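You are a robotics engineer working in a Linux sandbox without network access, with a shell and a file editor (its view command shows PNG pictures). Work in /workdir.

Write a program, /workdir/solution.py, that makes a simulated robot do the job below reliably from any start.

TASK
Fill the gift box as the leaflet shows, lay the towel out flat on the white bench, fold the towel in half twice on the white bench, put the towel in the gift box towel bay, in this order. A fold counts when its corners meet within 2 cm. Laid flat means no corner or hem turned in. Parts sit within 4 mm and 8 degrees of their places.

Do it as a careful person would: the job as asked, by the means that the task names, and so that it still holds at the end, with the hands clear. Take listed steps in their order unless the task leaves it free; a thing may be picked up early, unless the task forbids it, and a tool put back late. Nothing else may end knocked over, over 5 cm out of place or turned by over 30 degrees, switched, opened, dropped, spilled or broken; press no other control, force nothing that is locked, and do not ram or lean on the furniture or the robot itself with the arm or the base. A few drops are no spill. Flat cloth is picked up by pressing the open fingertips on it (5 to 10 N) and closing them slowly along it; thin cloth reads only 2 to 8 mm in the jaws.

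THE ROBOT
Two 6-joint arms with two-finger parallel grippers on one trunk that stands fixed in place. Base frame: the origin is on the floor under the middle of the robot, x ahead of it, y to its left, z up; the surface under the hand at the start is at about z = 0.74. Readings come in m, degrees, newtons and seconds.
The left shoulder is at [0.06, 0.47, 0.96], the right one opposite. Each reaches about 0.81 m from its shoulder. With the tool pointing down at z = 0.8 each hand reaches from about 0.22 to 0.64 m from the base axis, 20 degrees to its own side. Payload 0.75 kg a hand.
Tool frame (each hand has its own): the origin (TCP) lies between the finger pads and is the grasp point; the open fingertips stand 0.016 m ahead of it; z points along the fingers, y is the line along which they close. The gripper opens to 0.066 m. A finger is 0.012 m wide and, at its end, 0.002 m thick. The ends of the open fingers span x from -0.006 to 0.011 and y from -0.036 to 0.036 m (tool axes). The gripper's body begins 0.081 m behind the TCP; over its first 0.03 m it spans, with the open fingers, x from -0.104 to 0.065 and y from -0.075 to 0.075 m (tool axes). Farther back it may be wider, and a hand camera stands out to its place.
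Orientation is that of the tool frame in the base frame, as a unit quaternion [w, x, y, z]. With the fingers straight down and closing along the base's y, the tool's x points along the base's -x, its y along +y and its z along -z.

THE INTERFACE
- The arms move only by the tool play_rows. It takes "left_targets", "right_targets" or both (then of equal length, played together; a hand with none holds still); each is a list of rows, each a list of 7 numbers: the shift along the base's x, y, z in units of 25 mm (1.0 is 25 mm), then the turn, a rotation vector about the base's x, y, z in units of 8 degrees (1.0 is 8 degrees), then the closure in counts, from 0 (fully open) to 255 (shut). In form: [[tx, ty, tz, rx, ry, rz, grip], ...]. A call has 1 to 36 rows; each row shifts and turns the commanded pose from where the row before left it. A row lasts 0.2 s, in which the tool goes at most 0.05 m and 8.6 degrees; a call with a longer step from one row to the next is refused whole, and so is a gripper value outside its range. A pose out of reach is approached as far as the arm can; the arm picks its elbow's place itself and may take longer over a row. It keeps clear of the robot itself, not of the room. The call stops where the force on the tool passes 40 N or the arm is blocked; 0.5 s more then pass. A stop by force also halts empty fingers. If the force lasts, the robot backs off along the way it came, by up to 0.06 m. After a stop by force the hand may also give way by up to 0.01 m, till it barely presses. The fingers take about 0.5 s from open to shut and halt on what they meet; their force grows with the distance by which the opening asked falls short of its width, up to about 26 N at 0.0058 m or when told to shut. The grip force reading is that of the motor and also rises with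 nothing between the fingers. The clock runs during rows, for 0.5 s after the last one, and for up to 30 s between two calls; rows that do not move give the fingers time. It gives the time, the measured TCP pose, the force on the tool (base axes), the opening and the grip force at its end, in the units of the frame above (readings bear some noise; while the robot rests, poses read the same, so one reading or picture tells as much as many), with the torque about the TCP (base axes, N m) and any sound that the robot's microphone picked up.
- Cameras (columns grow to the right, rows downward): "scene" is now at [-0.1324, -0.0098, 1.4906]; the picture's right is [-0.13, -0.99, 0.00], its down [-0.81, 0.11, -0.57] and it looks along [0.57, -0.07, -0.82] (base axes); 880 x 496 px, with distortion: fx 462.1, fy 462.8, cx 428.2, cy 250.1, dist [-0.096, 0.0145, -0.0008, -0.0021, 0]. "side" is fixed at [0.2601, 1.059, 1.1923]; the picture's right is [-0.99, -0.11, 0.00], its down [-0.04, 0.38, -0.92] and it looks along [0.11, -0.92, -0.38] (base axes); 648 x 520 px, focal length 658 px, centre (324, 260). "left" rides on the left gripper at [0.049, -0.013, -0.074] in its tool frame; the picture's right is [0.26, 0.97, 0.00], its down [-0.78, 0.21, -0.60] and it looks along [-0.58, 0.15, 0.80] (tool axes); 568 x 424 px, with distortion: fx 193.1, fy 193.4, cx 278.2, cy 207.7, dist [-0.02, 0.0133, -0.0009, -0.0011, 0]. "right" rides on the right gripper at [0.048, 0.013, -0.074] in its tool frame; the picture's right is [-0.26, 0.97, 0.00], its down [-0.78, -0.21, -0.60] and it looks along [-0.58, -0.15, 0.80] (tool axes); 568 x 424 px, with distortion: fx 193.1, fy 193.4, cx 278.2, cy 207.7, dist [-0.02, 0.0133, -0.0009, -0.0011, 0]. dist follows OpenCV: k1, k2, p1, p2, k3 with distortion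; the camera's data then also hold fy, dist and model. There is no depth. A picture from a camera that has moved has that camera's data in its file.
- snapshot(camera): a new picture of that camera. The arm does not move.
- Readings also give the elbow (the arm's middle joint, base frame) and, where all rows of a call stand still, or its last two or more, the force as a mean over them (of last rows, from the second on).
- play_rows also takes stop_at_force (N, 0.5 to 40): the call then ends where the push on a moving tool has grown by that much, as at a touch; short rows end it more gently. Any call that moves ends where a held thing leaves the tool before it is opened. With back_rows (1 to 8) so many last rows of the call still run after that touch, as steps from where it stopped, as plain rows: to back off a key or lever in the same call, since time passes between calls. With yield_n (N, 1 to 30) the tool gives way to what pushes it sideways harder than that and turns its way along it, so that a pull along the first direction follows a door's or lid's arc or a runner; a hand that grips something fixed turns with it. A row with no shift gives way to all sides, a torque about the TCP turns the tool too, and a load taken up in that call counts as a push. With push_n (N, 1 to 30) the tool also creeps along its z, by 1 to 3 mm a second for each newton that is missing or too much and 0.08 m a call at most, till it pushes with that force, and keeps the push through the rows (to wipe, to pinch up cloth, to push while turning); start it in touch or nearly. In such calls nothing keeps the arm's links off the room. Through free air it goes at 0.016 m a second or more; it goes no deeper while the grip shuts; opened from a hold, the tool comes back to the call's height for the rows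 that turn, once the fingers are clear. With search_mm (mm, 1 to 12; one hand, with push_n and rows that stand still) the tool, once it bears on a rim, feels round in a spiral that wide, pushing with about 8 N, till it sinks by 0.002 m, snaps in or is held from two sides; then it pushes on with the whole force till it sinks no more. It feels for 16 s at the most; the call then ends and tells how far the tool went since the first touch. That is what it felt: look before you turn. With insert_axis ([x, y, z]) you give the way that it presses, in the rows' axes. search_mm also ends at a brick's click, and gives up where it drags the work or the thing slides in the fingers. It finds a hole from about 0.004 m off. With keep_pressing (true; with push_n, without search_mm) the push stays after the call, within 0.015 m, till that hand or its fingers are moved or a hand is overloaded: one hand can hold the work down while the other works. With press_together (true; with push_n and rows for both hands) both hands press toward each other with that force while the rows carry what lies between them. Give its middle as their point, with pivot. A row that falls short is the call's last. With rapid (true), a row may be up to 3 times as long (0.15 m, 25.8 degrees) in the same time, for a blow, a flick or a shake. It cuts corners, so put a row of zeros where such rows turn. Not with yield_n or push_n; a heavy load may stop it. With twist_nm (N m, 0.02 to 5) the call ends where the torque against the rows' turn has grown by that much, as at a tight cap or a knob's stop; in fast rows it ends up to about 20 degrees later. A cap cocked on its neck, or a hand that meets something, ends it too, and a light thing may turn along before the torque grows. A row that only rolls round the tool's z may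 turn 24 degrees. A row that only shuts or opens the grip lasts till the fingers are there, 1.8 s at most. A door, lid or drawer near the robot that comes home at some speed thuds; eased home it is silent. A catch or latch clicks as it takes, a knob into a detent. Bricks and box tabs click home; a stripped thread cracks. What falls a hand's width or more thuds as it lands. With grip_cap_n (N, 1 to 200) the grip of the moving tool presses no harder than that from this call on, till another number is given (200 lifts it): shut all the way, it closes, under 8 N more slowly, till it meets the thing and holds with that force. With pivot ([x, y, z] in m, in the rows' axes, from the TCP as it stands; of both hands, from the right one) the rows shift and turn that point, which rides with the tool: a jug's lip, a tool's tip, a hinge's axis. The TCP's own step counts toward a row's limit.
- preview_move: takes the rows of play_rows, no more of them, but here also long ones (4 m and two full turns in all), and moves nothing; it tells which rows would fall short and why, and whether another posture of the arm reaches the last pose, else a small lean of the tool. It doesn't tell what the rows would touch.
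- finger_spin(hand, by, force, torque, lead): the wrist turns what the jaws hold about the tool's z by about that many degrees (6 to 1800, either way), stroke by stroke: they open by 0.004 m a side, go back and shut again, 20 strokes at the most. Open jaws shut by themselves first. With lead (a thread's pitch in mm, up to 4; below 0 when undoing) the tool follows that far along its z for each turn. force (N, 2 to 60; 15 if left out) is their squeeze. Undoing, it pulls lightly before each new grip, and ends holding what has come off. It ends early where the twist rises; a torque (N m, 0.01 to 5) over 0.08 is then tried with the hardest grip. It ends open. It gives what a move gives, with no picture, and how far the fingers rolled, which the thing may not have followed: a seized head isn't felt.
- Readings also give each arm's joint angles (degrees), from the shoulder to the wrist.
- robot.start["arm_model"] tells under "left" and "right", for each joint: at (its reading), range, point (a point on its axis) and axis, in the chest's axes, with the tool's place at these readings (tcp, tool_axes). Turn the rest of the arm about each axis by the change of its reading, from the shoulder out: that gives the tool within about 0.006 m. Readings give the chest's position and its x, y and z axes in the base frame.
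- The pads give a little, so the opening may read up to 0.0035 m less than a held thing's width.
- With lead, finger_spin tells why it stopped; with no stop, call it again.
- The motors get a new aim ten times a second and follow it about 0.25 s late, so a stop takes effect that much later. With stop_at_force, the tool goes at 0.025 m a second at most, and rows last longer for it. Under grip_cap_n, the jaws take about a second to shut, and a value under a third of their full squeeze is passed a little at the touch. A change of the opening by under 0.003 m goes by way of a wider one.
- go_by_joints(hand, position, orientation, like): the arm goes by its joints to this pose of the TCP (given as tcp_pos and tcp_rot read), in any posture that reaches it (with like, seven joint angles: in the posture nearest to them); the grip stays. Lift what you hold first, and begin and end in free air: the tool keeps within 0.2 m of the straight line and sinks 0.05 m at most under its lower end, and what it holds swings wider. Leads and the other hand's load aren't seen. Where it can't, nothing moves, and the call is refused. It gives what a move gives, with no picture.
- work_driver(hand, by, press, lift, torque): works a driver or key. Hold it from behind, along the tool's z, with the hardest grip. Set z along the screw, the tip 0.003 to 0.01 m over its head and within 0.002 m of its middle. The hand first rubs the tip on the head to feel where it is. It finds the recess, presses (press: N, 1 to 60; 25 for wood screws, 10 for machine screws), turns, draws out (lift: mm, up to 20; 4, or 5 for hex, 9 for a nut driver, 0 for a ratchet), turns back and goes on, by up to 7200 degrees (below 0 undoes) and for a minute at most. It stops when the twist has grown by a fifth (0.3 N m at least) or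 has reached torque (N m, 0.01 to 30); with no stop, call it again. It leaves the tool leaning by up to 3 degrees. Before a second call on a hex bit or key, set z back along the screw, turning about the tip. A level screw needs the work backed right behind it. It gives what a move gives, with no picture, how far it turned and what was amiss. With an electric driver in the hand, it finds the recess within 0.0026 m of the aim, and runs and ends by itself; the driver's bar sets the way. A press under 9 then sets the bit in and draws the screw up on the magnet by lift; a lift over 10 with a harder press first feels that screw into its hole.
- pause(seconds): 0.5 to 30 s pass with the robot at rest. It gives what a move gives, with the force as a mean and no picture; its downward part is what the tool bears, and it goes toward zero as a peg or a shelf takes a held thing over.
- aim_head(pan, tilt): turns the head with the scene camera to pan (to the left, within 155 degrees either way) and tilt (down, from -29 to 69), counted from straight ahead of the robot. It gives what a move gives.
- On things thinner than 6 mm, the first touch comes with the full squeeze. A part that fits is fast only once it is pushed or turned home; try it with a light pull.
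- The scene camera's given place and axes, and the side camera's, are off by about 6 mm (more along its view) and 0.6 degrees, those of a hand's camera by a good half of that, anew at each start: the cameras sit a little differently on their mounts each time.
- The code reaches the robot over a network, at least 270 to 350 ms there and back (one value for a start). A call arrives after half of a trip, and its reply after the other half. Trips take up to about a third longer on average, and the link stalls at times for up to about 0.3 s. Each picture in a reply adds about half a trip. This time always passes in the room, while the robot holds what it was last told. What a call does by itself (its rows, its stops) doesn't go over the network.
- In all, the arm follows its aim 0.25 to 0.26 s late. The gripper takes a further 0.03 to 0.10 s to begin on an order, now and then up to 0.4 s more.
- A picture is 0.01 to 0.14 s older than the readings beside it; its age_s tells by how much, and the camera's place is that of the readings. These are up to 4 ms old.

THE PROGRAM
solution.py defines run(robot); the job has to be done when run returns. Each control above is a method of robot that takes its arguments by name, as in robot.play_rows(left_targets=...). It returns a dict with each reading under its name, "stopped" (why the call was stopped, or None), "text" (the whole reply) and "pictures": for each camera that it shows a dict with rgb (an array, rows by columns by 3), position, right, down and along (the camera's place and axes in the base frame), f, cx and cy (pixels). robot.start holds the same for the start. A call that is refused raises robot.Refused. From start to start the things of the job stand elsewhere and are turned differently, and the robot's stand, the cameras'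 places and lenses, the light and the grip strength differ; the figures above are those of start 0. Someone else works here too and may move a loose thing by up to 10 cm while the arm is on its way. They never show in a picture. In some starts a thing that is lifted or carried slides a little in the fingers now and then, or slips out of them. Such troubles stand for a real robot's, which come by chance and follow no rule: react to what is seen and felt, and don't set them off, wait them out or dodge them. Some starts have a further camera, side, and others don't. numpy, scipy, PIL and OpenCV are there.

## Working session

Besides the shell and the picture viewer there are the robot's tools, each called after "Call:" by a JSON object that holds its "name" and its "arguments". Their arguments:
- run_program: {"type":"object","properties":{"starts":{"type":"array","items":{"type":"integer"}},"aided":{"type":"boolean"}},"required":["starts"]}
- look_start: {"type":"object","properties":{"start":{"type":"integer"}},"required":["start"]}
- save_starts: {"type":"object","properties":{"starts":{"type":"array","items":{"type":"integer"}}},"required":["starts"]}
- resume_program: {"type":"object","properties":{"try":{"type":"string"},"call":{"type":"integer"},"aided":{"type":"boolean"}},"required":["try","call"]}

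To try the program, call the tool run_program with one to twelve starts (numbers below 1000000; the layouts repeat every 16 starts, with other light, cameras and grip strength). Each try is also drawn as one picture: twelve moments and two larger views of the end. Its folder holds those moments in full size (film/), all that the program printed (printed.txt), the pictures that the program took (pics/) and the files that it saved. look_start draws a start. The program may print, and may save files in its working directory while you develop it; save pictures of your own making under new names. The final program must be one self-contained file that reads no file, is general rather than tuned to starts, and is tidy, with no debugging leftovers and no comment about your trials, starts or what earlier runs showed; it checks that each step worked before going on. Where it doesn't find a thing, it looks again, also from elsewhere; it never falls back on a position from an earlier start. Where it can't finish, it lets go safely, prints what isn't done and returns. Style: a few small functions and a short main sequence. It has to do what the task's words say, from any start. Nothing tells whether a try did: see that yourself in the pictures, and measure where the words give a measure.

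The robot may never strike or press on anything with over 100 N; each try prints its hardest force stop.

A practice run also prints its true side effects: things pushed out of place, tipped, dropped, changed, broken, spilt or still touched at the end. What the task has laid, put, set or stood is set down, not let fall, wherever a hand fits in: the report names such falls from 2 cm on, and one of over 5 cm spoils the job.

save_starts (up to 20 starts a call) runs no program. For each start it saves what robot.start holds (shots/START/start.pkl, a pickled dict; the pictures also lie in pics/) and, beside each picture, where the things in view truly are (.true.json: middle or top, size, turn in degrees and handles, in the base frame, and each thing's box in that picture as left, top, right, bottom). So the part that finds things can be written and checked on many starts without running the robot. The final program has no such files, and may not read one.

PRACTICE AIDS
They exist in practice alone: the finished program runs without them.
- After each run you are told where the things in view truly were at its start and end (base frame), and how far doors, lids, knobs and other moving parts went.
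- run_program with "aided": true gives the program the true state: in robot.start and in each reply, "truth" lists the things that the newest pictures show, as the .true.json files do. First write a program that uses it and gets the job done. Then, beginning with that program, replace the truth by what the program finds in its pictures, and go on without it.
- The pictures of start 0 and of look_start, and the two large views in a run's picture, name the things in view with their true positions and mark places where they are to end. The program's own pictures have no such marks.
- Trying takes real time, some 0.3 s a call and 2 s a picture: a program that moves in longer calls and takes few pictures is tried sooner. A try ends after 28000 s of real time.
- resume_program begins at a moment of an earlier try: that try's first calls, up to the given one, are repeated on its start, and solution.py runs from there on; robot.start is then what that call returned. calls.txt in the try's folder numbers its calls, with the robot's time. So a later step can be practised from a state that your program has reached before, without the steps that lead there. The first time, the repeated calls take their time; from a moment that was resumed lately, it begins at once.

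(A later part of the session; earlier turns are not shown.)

```bash
cd /workdir; ls runs | tail -20; wc -l src/*; for s in 1 2; do echo "=== $s"; cat runs/040_start$s/printed.txt | cut -c1-220 | head -150; done
```

```text
026_start0
027_start0
028_start0
029_start0
030_start0
031_start0
032_start0
033_start0
034_start0
035_start0
036_start0
037_start0
038_start0
039_start0
040_start1
040_start11
040_start2
040_start4
040_start7
040_start9
   11 src/00_head.py
   46 src/05_job.py
   89 src/10_geometry.py
  157 src/20_view.py
  250 src/30_things.py
  208 src/40_robot.py
  190 src/45_bench.py
  224 src/50_parts.py
  193 src/60_cloth.py
  117 src/62_room.py
  107 src/65_hang.py
   77 src/70_spread.py
  127 src/75_fold.py
   75 src/90_main.py
 1871 total
=== 1
   [3 scene]
   [5 right]
   [7 right]
   [9 right]
   [11 right]
   [14 left]
   [16 left]
   [18 left]
   [20 scene]
   [21 scene]
== checkpoint cal call 21 t=45.1 real=60
body wash bottle (15, 59.56231025616659, -4.302670598526777)
   [23 right]
  located body wash bottle [-3.085 -0.446 -0.783] 0.7 0.77
   [27 right]
  located body wash bottle [-0.247  0.217  0.047] 0.71 0.86
   [32 right]
  held [-0.001  0.406 -1.022] [ 0.013  0.195 -0.   ] [np.float64(0.83), np.float64(0.83)]
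  box [ 1.592  0.877 -0.489] [ 0.048 -0.027 -0.313] 0.97 99
  off [ 1.945 -0.661 33.987]
   [36 right]
  held [-0.036  0.304 -0.407] [ 0.351 -0.067 -0.002] [np.float64(0.81), np.float64(0.81)]
  box [-0.106 -0.043 -0.318] [-0.002 -0.022 -0.031] 0.9 84
  off [ 0.904 -0.405 22.74 ]
  step 0.003 [ 2.059  0.702 23.083] [ 8.5 -1.4 -3.6]
  step 0.001 [ 1.923 -2.159 17.22 ] [-1.1 -1.   1.9]
  step -0.002 [ 1.919  0.223 16.76 ] [-0.5 -1.9  7.4]
  step -0.008 [ 1.885  3.663 16.409] [-5.5 -0.4 15.5]
   [call 41 stopped: stopped in row 2 (right hand): it sank and bears again, or is held from two sides; the com ]
  search t joints allow a turn about the tool's z of: [170.0, -170.0]
the right tool went since the first touch: [-0.0021, 0.0035, -0.0175]
chest position: [-0.0, 0.0001, 0.96]
chest axes: [[1.0, 0.0, 0.0001], [0.0, 1.0, -0.0001], [-0.0001, 0.0001, 1.0]]
head pan, tilt: [-0.1, 46.1]
stopped in row 2 (right hand): it sank and bears again, or is held from two sides; the commanded pose is now the measured one [-2.05   1.345 -1.111]
  down [-2.025  1.133 -1.015] [-2.2  0.2  0.8]
   [45 right]
  packed [ 1.179  3.459 -1.289] [-1.638 -2.112 -0.003] 0.6 ('truth', array([-1.,  0., -1.]), 0)
== checkpoint p1 call 45 t=94.8 real=118
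shampoo bottle (15, 31.382419188118302, -3.6488968400323585)
   [47 right]
  located shampoo bottle [-3.282  0.075 -0.545] 0.67 0.79
   [49 right]
  located shampoo bottle [-0.027  0.37   0.211] 0.74 0.84
   [52 right]
  held [-0.364  0.028 -0.114] [-0.222  0.492 -0.001] [np.float64(0.73), np.float64(0.73)]
  box [-1.435  0.521  0.295] [-0.037 -0.049 -0.342] 0.94 72
  off [ 0.108  1.086 32.675]
   [54 right]
  held [-2.07   0.063  0.012] [-0.032  1.541 -0.007] [np.float64(0.66), np.float64(0.66)]
  box [-0.047 -0.178 -0.247] [-0.017 -0.003  0.009] 0.92 59
  off [ 0.14  -2.688 23.459]
   [56 right]
  held [ 1.631 -0.233  0.193] [-0.061 -1.359  0.005] [np.float64(0.78), np.float64(0.63)]
  box [-0.073  0.321  0.055] [-0.021 -0.047 -0.047] 0.92 67
  off [-0.026  2.095 23.536]
   [59 right]
  held [-2.302  0.654  0.807] [0.252 2.386 0.007] [np.float64(0.82), np.float64(0.81)]
  box [ 0.198  0.022 -0.105] [-0.012 -0.001  0.003] 0.92 58
  off [-0.649 -3.157 24.164]
   [61 right]
  held [-1.524  0.532 -0.335] [-0.04   0.217 -0.   ] [np.float64(0.8), np.float64(0.73)]
  box [0.018 0.251 0.074] [ 0.001 -0.044 -0.053] 0.89 55
  off [ 0.804 -1.192 23.501]
  step 0.003 [-0.552 -0.957 19.573] [-10.    2.5   1.5]
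  step 0.001 [-0.497 -0.356 19.455] [ 7.8  0.1 -4.1]
  step -0.002 [ 0.151 -1.259 15.446] [-0.5  0.3  5.5]
  step -0.008 [ 0.122 -1.061  8.925] [1.5 0.4 3.4]
  down [ 0.358 -0.844 -0.003] [-0.1  0.4  8.3]
   [69 right]
  packed [-0.395 -0.126  0.106] [1.308 0.708 0.004] 0.5 ('truth', array([ 2.,  0., -1.]), 0)
== checkpoint p2 call 69 t=130.7 real=168
bath oil bottle (25, 51.75998313861264, -5.7590556020341195)
   [71 right]
  located bath oil bottle [-4.3    0.045 -0.779] 0.86 0.77
   [73 right]
  located bath oil bottle [-0.138  0.1    0.325] 0.89 0.86
   [76 right]
  held [0.113 0.157 0.408] [-0.39   0.006  0.002] [np.float64(0.81), np.float64(0.76)]
  box [0.298 0.167 0.187] [0.114 0.005 0.345] 0.92 86
  off [-0.995 -2.057 34.134]
   [80 right]
  held [0.017 0.193 0.226] [ 0.048 -0.078 -0.   ] [np.float64(0.79), np.float64(0.79)]
  box [ 0.148  0.099 -0.138] [0.025 0.02  0.037] 0.88 76
  off [ 0.425 -1.121 23.192]
  step 0.003 [-0.177  1.058 20.754] [-4.2 -0.2  4. ]
  step 0.001 [-0.837  1.721 20.735] [ 2.  -0.8  4. ]
  step -0.002 [-0.26 -0.01 15.78] [1.5 0.5 3.5]
  step -0.008 [ 1.717 -0.468 10.262] [ 2.1 -0.9  3.7]
  down [ 3.195  1.451 -0.004] [-1.9 -2.6 11.9]
   [88 right]
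  packed [ 2.413  0.701 -0.602] [ 1.216 -0.047  0.004] 0.6 ('truth', array([ 1., -0., -1.]), 0)
== checkpoint p3 call 88 t=164.3 real=212
lotion bottle (8, 40.39045556167389, -4.776333400896364)
   [90 right]
  located lotion bottle [-3.127  0.475 -0.221] 0.65 0.8
   [94 right]
  located lotion bottle [-0.08   0.606  0.118] 0.69 0.79
   [97 right]
  held [-1.334 -0.274  0.231] [-0.561  0.271 -0.002] [np.float64(0.83), np.float64(0.48)]
  box [-1.342 -3.05  -0.085] [-0.051  0.079  0.299] 0.97 76
  off [-4.015  0.575 35.475]
   [101 right]
  held [-1.185 -0.392  0.13 ] [-0.127  0.381  0.001] [np.float64(0.73), np.float64(0.6)]
  box [ 0.026  0.3   -0.005] [ 0.039  0.05  -0.034] 0.94 61
  off [ 1.137 -1.33  23.962]
   [105 right]
  held [ 1.567  0.639 -0.352] [ 0.206 -0.347 -0.002] [np.float64(0.55), np.float64(0.72)]
  box [-0.298 -0.005 -0.239] [-0.007  0.042  0.039] 0.93 65
  off [-0.388  1.754 22.591]
   [107 right]
  held [-0.095  0.076  0.401] [ 0.076 -0.191 -0.001] [np.float64(0.78), np.float64(0.78)]
  box [ 0.223 -0.188  0.271] [ 0.006  0.032 -0.026] 0.94 62
  off [-0.43  -0.015 23.039]
  step 0.003 [-0.978 -1.074 19.814] [-8.   1.1  1.9]
  step 0.001 [ 0.351  1.62  20.138] [-9.1 -1.   1.1]
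  step -0.002 [ 0.075  1.647 15.817] [ 2.5 -0.5  4.1]
  step -0.008 [0.105 1.786 9.981] [1.8 0.2 4.3]
  down [-0.089  2.527 -0.873] [0.8 0.1 9. ]
   [115 right]
  packed [0.686 1.988 0.399] [-0.776 -1.189 -0.001] 0.61 ('truth', array([ 0.,  1., -1.]), 0)
== checkpoint p4 call 115 t=204.6 real=269
candle tin (40, 57.286661838191336, -53.15983389411347)
   [117 right]
  located candle tin [-4.795 -1.591 -0.8  ] 0.72 0.77
   [121 right]
  located candle tin [0.794 1.28  0.239] 0.77 0.73
   [124 right]
  held [-1.123 -0.613 -0.022] [-1.328 -0.148 -0.002] [np.float64(0.85), np.float64(0.87)]
  box [1.774 2.114 1.346] [ 0.105 -0.398  0.086] 0.78 99
  off [ 1.32  -0.82  35.682]
   [127 right]
  held [0.831 0.486 0.181] [ 0.104 -0.63   0.002] [np.float64(0.71), np.float64(0.71)]
  box [ 0.015  0.315 -0.113] [ 0.235 -0.093  0.075] 0.8 96
  off [-1.077  0.308 24.041]
  step 0.003 [-0.055 -2.57  20.749] [-3.2  0.   3.5]
  step 0.001 [ 0.269 -0.475 18.724] [-1.3 -0.3  4.4]
  step -0.002 [ 0.496 -0.149 16.759] [-1.6 -0.7  5.8]
  step -0.008 [ 0.993  0.905 11.346] [-6.1 -3.1  4.7]
  down [ 1.006  3.023 -0.138] [-8.5 -1.8 10.1]
   [135 right]
  packed [ 0.254  1.164 -0.593] [-0.851  0.872 -0.   ] 0.79 ('truth', array([-1.,  1., -1.]), 0)
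== checkpoint p5 call 135 t=239.7 real=313
hand cream jar (0, 58.686456729810274, 75.71887542065255)
   [137 right]
  located hand cream jar [ 0.35  14.059 -0.098] 0.17 0.17
pack part: the hand cream jar is not where it was seen
 137
   [139 scene]
hand cream jar (8, 5.79786863460231, -64.67703720535813)
=== 2
   [3 scene]
   [5 right]
   [7 right]
   [9 right]
   [11 right]
   [14 left]
   [16 left]
   [18 left]
   [20 scene]
   [21 scene]
== checkpoint cal call 21 t=43.8 real=59
body wash bottle (30, 44.79463966250512, -7.6652128673065105)
   [23 right]
  located body wash bottle [-2.841 -0.625 -0.608] 0.67 0.81
   [26 right]
  located body wash bottle [-0.404 -0.05   0.737] 0.66 0.74
   [29 right]
  held [-0.946  0.408  1.162] [-0.403  0.852 -0.002] [np.float64(0.8), np.float64(0.8)]
  box [2.238 0.622 0.437] [ 0.176 -0.083 -0.221] 0.91 96
  off [-1.484 -2.65  29.805]
   [33 right]
  held [-1.203 -0.432  0.558] [-0.408  0.713  0.012] [np.float64(0.68), np.float64(0.68)]
  box [-0.029 -0.217  0.298] [ 0.14  -0.04   0.101] 0.89 83
  off [-1.494 -2.831 21.887]
   [37 right]
  held [ 0.876  0.325 -0.298] [ 0.221 -0.584 -0.008] [np.float64(0.65), np.float64(0.8)]
  box [-0.176  0.121  0.052] [0.05  0.031 0.077] 0.9 90
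  off [-1.471 -0.32  22.251]
   [41 right]
  held [-2.205  1.027  0.191] [0.962 1.763 0.009] [np.float64(0.7), np.float64(0.7)]
  box [-0.066 -0.208  0.039] [0.04  0.011 0.021] 0.89 85
  off [-0.891 -3.434 22.964]
   [44 right]
  held [ 2.366 -0.524  0.453] [-0.732 -2.093 -0.001] [np.float64(0.7), np.float64(0.75)]
  box [0.284 0.689 0.225] [-0.025  0.029 -0.051] 0.87 88
  off [ 1.196  2.194 23.433]
   [48 right]
  held [ 0.135 -0.176 -0.138] [0.033 0.158 0.001] [np.float64(0.73), np.float64(0.73)]
  box [-0.233 -0.388 -0.009] [0.049 0.005 0.003] 0.93 90
  off [-0.432 -0.275 22.751]
  step 0.003 [-1.538 -0.947 19.529] [2.3 0.1 4.1]
  step 0.001 [ 0.377 -1.811 18.824] [-0.6 -1.   2.3]
  step -0.002 [-0.257  0.382 14.426] [1.4 0.2 3.6]
  step -0.008 [ 1.339 -0.561  8.305] [1.6 0.3 3.3]
  down [ 0.893 -1.51   0.015] [-6.5  0.2  9.8]
   [56 right]
  packed [ 1.328 -0.685 -0.866] [ 0.082 -0.701 -0.005] 0.64 ('truth', array([ 0.4,  1.1, -1. ]), 0)
== checkpoint p1 call 56 t=97.6 real=126
   [59 left]
  located shampoo bottle [-4.048 -2.412 -0.283] 0.69 0.8
   [63 left]
  located shampoo bottle [ 1.128 -0.152  0.452] 0.79 0.77
   [68 left]
  held [0.939 1.463 0.623] [0.061 0.175 0.001] [np.float64(0.7), np.float64(0.44)]
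shampoo bottle (0, 56.799507519263074, -7.741661544884415)
   [76 right]
  located shampoo bottle [-2.812 -0.067 -0.265] 0.61 0.7
   [78 right]
  located shampoo bottle [ 0.18   0.831 -1.067] 0.55 0.71
   [81 right]
  held [-0.947  0.399 -1.081] [-0.692  0.215  0.003] [np.float64(0.84), np.float64(0.57)]
  box [-1.557 -1.305 -0.446] [-0.031  0.044 -0.27 ] 0.92 67
  off [-1.682  0.184 31.969]
   [85 right]
  held [-1.363  0.295  0.087] [0.178 0.949 0.009] [np.float64(0.81), np.float64(0.81)]
  box [-0.064 -0.008 -0.124] [-0.065  0.01  -0.019] 0.95 60
  off [ 0.279 -2.052 22.536]
   [87 right]
  held [-0.524  0.224  0.106] [0.397 0.602 0.001] [np.float64(0.69), np.float64(0.69)]
  box [ 0.219 -0.145 -0.099] [-0.054 -0.013  0.012] 0.94 61
  off [ 0.516 -1.767 24.105]
   [91 right]
  held [-0.398  0.278 -0.196] [-0.003  0.004  0.   ] [np.float64(0.67), np.float64(0.67)]
  box [ 0.072  0.177 -0.089] [-0.036 -0.003 -0.043] 0.92 59
  off [ 0.667 -1.443 22.333]
   [94 right]
  held [ 1.509 -0.404  0.223] [-0.333 -1.277 -0.006] [np.float64(0.85), np.float64(0.85)]
  box [-0.301  0.162 -0.008] [-0.072  0.002 -0.074] 0.93 64
  off [ 0.497  1.455 23.187]
   [98 right]
  held [ 0.462 -0.069 -0.101] [-0.088 -0.404 -0.001] [np.float64(0.86), np.float64(0.86)]
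  box [ 0.242 -0.016 -0.175] [-0.051  0.014 -0.02 ] 0.97 66
  off [ 0.457  0.201 23.324]
  step 0.003 [ 0.019 -1.595 20.302] [-11.    1.8   1. ]
  step 0.001 [ 0.018  1.182 20.257] [10.8 -2.6 -3.8]
  step -0.002 [-0.305  0.551 15.457] [ 2.  -1.6  3.5]
  step -0.008 [-0.461 -0.033  9.047] [ 2.4 -1.2  3.2]
  down [-0.52   0.293 -0.372] [ 1.7 -0.4  7.4]
   [106 right]
  packed [ 0.64   1.95  -0.135] [-0.833 -1.373 -0.003] 0.77 ('truth', array([-1.3,  0.8, -1. ]), 0)
== checkpoint p2 call 106 t=174.4 real=225
bath oil bottle (0, 64.88221157091702, -7.000983228012749)
   [108 right]
  located bath oil bottle [-2.31  -2.62  -0.339] 0.62 0.67
   [112 right]
  located bath oil bottle [-0.255  0.685 -1.448] 0.58 0.76
   [116 right]
  held [-0.226  0.162 -1.104] [-0.806 -0.092  0.005] [np.float64(0.81), np.float64(0.88)]
  box [-0.091 -0.224 -0.571] [-0.135 -0.11   0.019] 0.92 87
  off [-0.809 -1.2   32.723]
   [120 right]
  held [0.498 0.148 0.242] [ 0.124 -0.242  0.   ] [np.float64(0.78), np.float64(0.78)]
  box [-0.085  0.038 -0.077] [-0.054 -0.078 -0.019] 0.88 80
  off [ 0.583  0.205 23.425]
  step 0.003 [ 0.705  0.123 21.419] [ 0.1 -1.1  3.2]
  step 0.001 [ 0.966 -0.369 19.223] [ 0.9 -0.3  3. ]
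  step -0.002 [ 0.56  -0.759 15.842] [-0.7 -1.6  2.6]
  step -0.008 [ 0.536  0.201 10.213] [ 1.9 -0.9  3.2]
  down [ 0.618 -0.266 -0.223] [-1.1  0.2 10.2]
   [128 right]
  packed [ 0.8    2.635 -0.924] [-0.039 -2.     0.002] 0.76 ('truth', array([ 2.1,  0.5, -1. ]), 0)
== checkpoint p3 call 128 t=209.6 real=270
lotion bottle (35, 60.705129852560624, -97.48949130605764)
   [130 right]
  located lotion bottle [-3.826 -2.687 -1.111] 0.74 0.81
   [134 right]
  located lotion bottle [ 0.243  0.232 -0.3  ] 0.72 0.8
   [137 right]
  held [-0.311  1.652 -0.021] [-0.098  0.162 -0.001] [np.float64(0.76), np.float64(0.67)]
  box [ 1.826 -0.428  0.525] [-0.12  -0.012 -0.164] 0.95 42
  off [-4.706 -0.769 36.68 ]
   [141 right]
  held [-0.073  0.191  0.208] [0.148 0.308 0.002] [np.float64(0.79), np.float64(0.69)]
  box [0.192 0.102 0.204] [-0.036  0.004  0.081] 0.97 37
  off [-3.004  1.276 25.724]
   [145 right]
  held [ 0.498 -0.31  -0.09 ] [-0.21  -0.232 -0.001] [np.float64(0.84), np.float64(0.84)]
  box [-0.229 -0.004 -0.149] [-0.01  -0.029  0.075] 0.92 34
  off [-0.966  0.903 24.068]
  step 0.003 [-0.833 -0.156 22.271] [-7.8 -1.9  2.8]
  step 0.001 [-1.515  1.203 21.056] [-7.3 -1.4  2.7]
  step -0.002 [-1.7    1.864 18.268] [3.6 1.6 5.8]
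  step -0.008 [ 0.061  2.689 17.682] [-1.3  2.3 15.6]
  search ight_grip_force: 26.1
right_joint angles: [10.9, 21.7, 0.0, 120.6, -40.4, 58.4, 134.0]
right_elbow: [0.223, -0.439, 1.217]
right joints allow a turn about the tool's z of: [40.0, -310.0]
the right tool went since the first touch: [0.0021, -0.0062, -0.0041]
chest position: [-0.0001, -0.0, 0.96]
chest axes: [[1.0, 0.0, 0.0001], [0.0, 1.0, -0.0001], [-0.0001, 0.0001, 1.0]]
head pan, tilt: [0.0, 45.9] [ 6.645  5.219 13.648]
  down [ 4.746  5.855 -1.958] [-1.8 -3.9 14.7]
   [154 right]
  packed [ 1.513 -0.595  0.045] [-0.962  1.041 -0.008] 0.46 ('truth', array([18.4,  1.3, -2. ]), 49)
== checkpoint p4 call 154 t=266.5 real=347
candle tin (8, 61.374432015975955, 46.68608600240231)
   [156 right]
  located candle tin [-1.97  -0.146 -0.909] 0.71 0.69
   [160 right]
  located candle tin [ 0.217  0.934 -1.454] 0.54 0.77
```

```bash
cd /workdir; cat src/00_head.py src/05_job.py src/10_geometry.py src/20_view.py
```

```text
"""Fills the gift box, lays the towel flat, folds it twice and puts it in the box's towel bay."""
import functools
import itertools
import math
from dataclasses import dataclass

import cv2
import numpy as np
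from scipy.optimize import least_squares
from scipy.spatial.transform import Rotation

# ---------------------------------------------------------------- the things of the job

BENCH = 0.74
BOX_HALF, BOX_HEIGHT, BOX_WALL = (0.165, 0.133), 0.036, 0.0035
BOX_FLOOR, INSERT_TOP, DIVIDER = 0.005, 0.024, (0.0215, 0.026)
BAY_MIDDLE = np.array([-0.07, 0.0, BOX_FLOOR])
TRAY_HALF, TRAY_HEIGHT = (0.135, 0.105), 0.022
TOWEL_LENGTH, TOWEL_WIDTH, LAYER = 0.432, 0.25, 0.0028
BOX_COLOUR, TRAY_COLOUR, TOWEL_COLOUR = (1, 14, 0.38), (34, 7, 0.45), (186, 18, 0.22)


@dataclass(frozen=True)
class Kind:
    """A part: its colour, its sections (radius, from, to), the height it is held at and its pocket in the box."""
    name: str
    colour: tuple
    sections: tuple
    held_at: float
    pocket: tuple

    @property
    def radius(self):
        return self.sections[0][0]

    @property
    def height(self):
        return self.sections[-1][2]


BOTTLE = ((0.015, 0.0, 0.058), (0.0105, 0.066, 0.082))
LEAFLET = (  # in the leaflet's order; pockets in the box's axes, x from the towel bay toward the pockets
    Kind("body wash bottle", (131, 25, 0.22), BOTTLE, 0.052, (0.130, 0.031)),
    Kind("shampoo bottle", (212, 12, 0.36), BOTTLE, 0.052, (0.130, 0.093)),
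    Kind("bath oil bottle", (46, 7, 0.40), BOTTLE, 0.052, (0.130, -0.093)),
    Kind("lotion bottle", (341, 11, 0.20), BOTTLE, 0.052, (0.130, -0.031)),
    Kind("candle tin", (25, 5.5, 0.50), ((0.023, 0.0, 0.042),), 0.034, (0.062, -0.085)),
    Kind("hand cream jar", None, ((0.021, 0.0, 0.046),), 0.036, (0.062, 0.0)),
    Kind("bath salt jar", (261, 20, 0.25), ((0.021, 0.0, 0.052),), 0.042, (0.062, 0.085)),
)
POCKET_PLAY = 0.001


class Trouble(Exception):
    """A step could not be done."""


# ---------------------------------------------------------------- geometry of the arms

SIDE = {"left": 1.0, "right": -1.0}
UPPER_ARM, UPPER_ARM_BEND, FOREARM, WRIST_TO_TCP = 0.30594, 11.31, 0.3, 0.2
JOINT_RANGE = np.array([[-170, 170], [-95, 67.5], [14, 168], [-160, 160], [-98, 120], [-168, 168]])
FLANGE = np.array([[0, 0, 1.0], [0, 1, 0], [-1, 0, 0]])
UP = np.array([0, 0, 1.0])


def rot(axis, degrees):
    c, s = math.cos(math.radians(degrees)), math.sin(math.radians(degrees))
    if axis == "x":
        return np.array([[1, 0, 0], [0, c, -s], [0, s, c]])
    if axis == "y":
        return np.array([[c, 0, s], [0, 1, 0], [-s, 0, c]])
    return np.array([[c, -s, 0], [s, c, 0], [0, 0, 1]])


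def turned(rotvec_degrees):
    return cv2.Rodrigues(np.radians(np.asarray(rotvec_degrees, float)))[0]


def turn_between(a, b):
    """The rotation vector, in degrees and base axes, that takes orientation a to b."""
    return np.degrees(Rotation.from_matrix(b @ a.T).as_rotvec())


def unit(v):
    return v / np.maximum(np.linalg.norm(v, axis=-1, keepdims=True), 1e-12)


def length(v):
    return float(np.linalg.norm(v))


def bearing(v):
    return math.degrees(math.atan2(v[1], v[0]))


def wrap(degrees, period=360):
    return (degrees + period / 2) % period - period / 2


def at(xy, z):
    return np.array([xy[0], xy[1], z], float)


def tool(heading, lean=0.0, roll=0.0):
    """Fingers down, leaning toward `heading`; with no roll they close level and across it."""
    return rot("z", heading) @ rot("y", -lean) @ np.diag([-1.0, 1, -1]) @ rot("z", roll)


def shoulder(hand):
    return np.array([0.06, 0.47 * SIDE[hand], 0.96])


def forward(hand, q):
    """The tool's position and orientation at the six joint angles q."""
    mirror = -SIDE[hand]
    waist = rot("z", mirror * q[0])
    elbow = shoulder(hand) + UPPER_ARM * (waist @ rot("y", q[1] + UPPER_ARM_BEND))[:, 2]
    forearm = waist @ rot("y", q[1] + q[2] - 90)
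    flange = forearm @ rot("x", mirror * q[3]) @ rot("y", q[4]) @ rot("x", mirror * q[5])
    return elbow + FOREARM * forearm[:, 0] + WRIST_TO_TCP * flange[:, 0], flange @ FLANGE


def inverse(hand, position, orientation):
    """The joint angles for a tool pose; a pose too far away gives the stretched arm."""
    mirror = -SIDE[hand]
    wrist = position - WRIST_TO_TCP * orientation[:, 2] - shoulder(hand)
    span = min(length(wrist), UPPER_ARM + FOREARM - 1e-6)
    at_shoulder = math.acos((UPPER_ARM ** 2 + span ** 2 - FOREARM ** 2) / (2 * UPPER_ARM * span))
    at_elbow = math.acos((UPPER_ARM ** 2 + FOREARM ** 2 - span ** 2) / (2 * UPPER_ARM * FOREARM))
    lift = math.degrees(math.atan2(length(wrist[:2]), wrist[2]) - at_shoulder) - UPPER_ARM_BEND
    elbow = 180 - math.degrees(at_elbow) + UPPER_ARM_BEND
    w = (rot("z", bearing(wrist)) @ rot("y", lift + elbow - 90)).T @ orientation @ FLANGE.T
    twist, roll = bearing((-w[2, 0], w[1, 0])), bearing((w[0, 2], w[0, 1]))
    bend = math.degrees(math.acos(max(-1.0, min(1.0, w[0, 0]))))
    if abs(twist) > 120:
        twist, bend, roll = wrap(twist + 180), -bend, wrap(roll + 180)
    return np.array([mirror * bearing(wrist), lift, elbow, mirror * twist, bend, mirror * roll])


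def joint_margin(hand, position, orientation):
    """Degrees left to the nearest joint limit; below zero, the pose is out of reach."""
    q = inverse(hand, position, orientation)
    return min((q - JOINT_RANGE[:, 0]).min(), (JOINT_RANGE[:, 1] - q).min())


# ---------------------------------------------------------------- pictures

class View:
    """A picture with its camera; `axes` holds the picture's right, down and viewing direction as columns."""

    def __init__(self, picture):
        self.rgb = np.asarray(picture["rgb"])
        self.eye = np.array(picture["position"], float)
        self.axes = np.array([picture["right"], picture["down"], picture["along"]], float).T
        self.given = (self.eye, self.axes)
        self.lens = np.array([[picture["f"], 0, picture["cx"]],
                              [0, picture.get("fy", picture["f"]), picture["cy"]], [0, 0, 1.0]])
        self.dist = np.array(picture.get("dist", np.zeros(5)), float)

    def project(self, points):
        c = (np.asarray(points, float) - self.eye) @ self.axes
        depth = np.maximum(c[..., 2], 1e-3)
        x, y = c[..., 0] / depth, c[..., 1] / depth
        k1, k2, p1, p2, _ = self.dist
        r2 = np.minimum(x * x + y * y, 4.0)
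        gain = 1 + k1 * r2 + k2 * r2 * r2
        u = x * gain + 2 * p1 * x * y + p2 * (r2 + 2 * x * x)
        v = y * gain + p1 * (r2 + 2 * y * y) + 2 * p2 * x * y
        return np.stack([self.lens[0, 0] * u + self.lens[0, 2], self.lens[1, 1] * v + self.lens[1, 2]], -1)

    def rays(self, pixels):
        flat = cv2.undistortPoints(np.asarray(pixels, float).reshape(-1, 1, 2), self.lens, self.dist)[:, 0]
        return unit(np.c_[flat, np.ones(len(flat))] @ self.axes.T).reshape(np.shape(pixels)[:-1] + (3,))

    def on_level(self, pixels, z):
        rays = self.rays(pixels)
        return self.eye + rays * ((z - self.eye[2]) / np.minimum(rays[..., 2:], -1e-3))

    def sample(self, image, pixels, outside=0.0):
        """The image's values at these pixels, interpolated."""
        flat = np.clip(np.asarray(pixels, np.float32).reshape(-1, 2), -9, 9999)
        grid = np.pad(flat, ((0, -len(flat) % 1024), (0, 0))).reshape(-1, 1024, 2)
        values = cv2.remap(image.astype(np.float32, copy=False), grid, None, cv2.INTER_LINEAR,
                           borderValue=(outside,) * 4)
        return values.reshape((-1,) + image.shape[2:])[:len(flat)].reshape(np.shape(pixels)[:-1] + image.shape[2:])

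    def covered_by(self, *bodies):
        """The mask of what the convex hulls of these point sets hide."""
        mask = np.zeros(self.rgb.shape[:2], np.uint8)
        for points in bodies:
            ahead = points[(points - self.eye) @ self.axes[:, 2] > 0.01]
            if len(ahead) > 2:
                hull = cv2.convexHull(np.clip(self.project(ahead), -3000, 3000).round().astype(np.int32))
                cv2.fillConvexPoly(mask, hull, 1)
        return mask > 0

    def colours(self):
        """The smoothed picture, balanced so that the lit bench is 1 in each channel."""
        smooth = cv2.GaussianBlur(self.rgb.astype(np.float32), (0, 0), 0.7)
        pixels = smooth[::3, ::3].reshape(-1, 3)
        plain = pixels[pixels.min(1) > 0.68 * pixels.max(1)]
        level = plain.min(1)
        white = np.median(plain[level >= np.percentile(level, 80)], axis=0) if len(plain) else smooth.max((0, 1))
        return smooth / np.maximum(white, 1).astype(np.float32)

    def hsv(self):
        return cv2.cvtColor(cv2.GaussianBlur(self.colours, (0, 0), 0.6), cv2.COLOR_RGB2HSV)

    def likeness(self, colour):
        """From 0 to 1, how much each pixel has the colour (hue, hue tolerance, least saturation)."""
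        hue, tolerance, saturation = colour
        h, s, v = np.moveaxis(self.hsv, -1, 0)
        return (np.clip(2 - 2 * np.abs(wrap(h - hue)) / (1.33 * tolerance), 0, 1)
                * np.clip(2.5 * s / saturation - 2, 0, 1) * np.clip((s * v - 0.04) / 0.03, 0, 1))

    def robot_mask(self):
        """The robot's own black parts."""
        dark = (self.hsv[..., 2] < 0.36) & (self.hsv[..., 1] * self.hsv[..., 2] < 0.06)
        return grown(opened(dark, 3), 2)


def disc(radius):
    return cv2.getStructuringElement(cv2.MORPH_ELLIPSE, (2 * radius + 1,) * 2)


def grown(mask, radius):
    return cv2.dilate(mask.astype(np.uint8), disc(radius)) > 0


def opened(mask, radius):
    return cv2.morphologyEx(mask.astype(np.uint8), cv2.MORPH_OPEN, disc(radius)) > 0


def closed(mask, radius):
    return cv2.morphologyEx(mask.astype(np.uint8), cv2.MORPH_CLOSE, disc(radius)) > 0


def blobs(mask, least=1):
    """The mask's connected parts, the largest first."""
    count, labels, stats, _ = cv2.connectedComponentsWithStats(mask.astype(np.uint8))
    order = sorted(range(1, count), key=lambda k: -stats[k, cv2.CC_STAT_AREA])
    return [labels == k for k in order[:12] if stats[k, cv2.CC_STAT_AREA] >= least]


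def pixels_of(mask):
    return np.argwhere(mask)[:, ::-1].astype(float)


def image_normals(view, points, tangents, outward):
    """Where outline points fall in the picture, and the outline's outward normals there."""
    pixels = view.project(points)
    normals = unit((view.project(points + 1e-4 * tangents) - pixels)[..., ::-1] * [-1, 1])
    sign = np.sign(((view.project(points + 1e-4 * outward) - pixels) * normals).sum(-1, keepdims=True))
    return pixels, normals * sign


def find_edges(view, image, outline, reach, hidden, least):
    """Looks across a model outline for edges: in a grey image brighter outside, in a colour image of any kind.

    Returns the edge pixels, their normals and which of them are trustworthy."""
    pixels, normals = image_normals(view, *outline)
    steps = np.arange(-reach - 1.5, reach + 1.6, 0.5)
    profile = view.sample(image, pixels[:, None] + steps[:, None] * normals[:, None], np.nan)
    rise = profile[:, 4:] - profile[:, :-4]
    rise = np.nan_to_num(np.linalg.norm(rise, axis=2) if rise.ndim == 3 else rise)
    steps, rows = steps[2:-2], np.arange(len(pixels))
    peak = 1 + np.argmax((rise * np.exp(-0.5 * (steps / reach) ** 2))[:, 1:-1], 1)
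    before, best, after = rise[rows, peak - 1], rise[rows, peak], rise[rows, peak + 1]
    shift = np.clip(0.5 * (before - after) / np.minimum(before - 2 * best + after, -1e-6), -1, 1)
    edges = pixels + (steps[peak] + 0.5 * shift)[:, None] * normals
    good = (best > least) & np.isfinite(profile.reshape(len(pixels), -1)).all(1)
    return edges, normals, good & (view.sample(hidden, edges, 1.0) + view.sample(hidden, pixels, 1.0) == 0)


def fit_outline(view, image, outline_at, spread, reaches, hidden, least):
    """Fits the parameters of outline_at(x, x0) to the edges; `spread` is their prior about zero.

    The outline is laid out at x0 and carried along to x. Returns x, the share of the visible outline
    that lies on an edge, and the edges found (index, pixel, normal)."""
    x, spread = np.zeros(len(spread)), np.asarray(spread, float)
    for reach in reaches:
        start = x.copy()
        edges, normals, good = find_edges(view, image, outline_at(x, start), reach, hidden, least)

        def misses(y):
            return ((view.project(outline_at(y, start)[0][good]) - edges[good]) * normals[good]).sum(1)

        for _ in range(3):
            miss = misses(x)
            slopes = np.stack([(misses(x + step) - miss) / 0.01 for step in 0.01 * np.diag(spread)], 1)
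            weight = 1 / (1 + (4 * miss / reach) ** 2)
            x = x - spread * np.linalg.solve((slopes.T * weight) @ slopes + np.eye(len(x)),
                                             slopes.T @ (weight * miss) + x / spread)
    on_edge = np.flatnonzero(good)[np.abs(misses(x)) < 1.0]
    points = outline_at(x, start)[0]
    visible = np.count_nonzero(view.sample(hidden, view.project(points), 1.0) == 0)
    return x, len(on_edge) / max(visible, 12), (points[on_edge], edges[on_edge], normals[on_edge])
```

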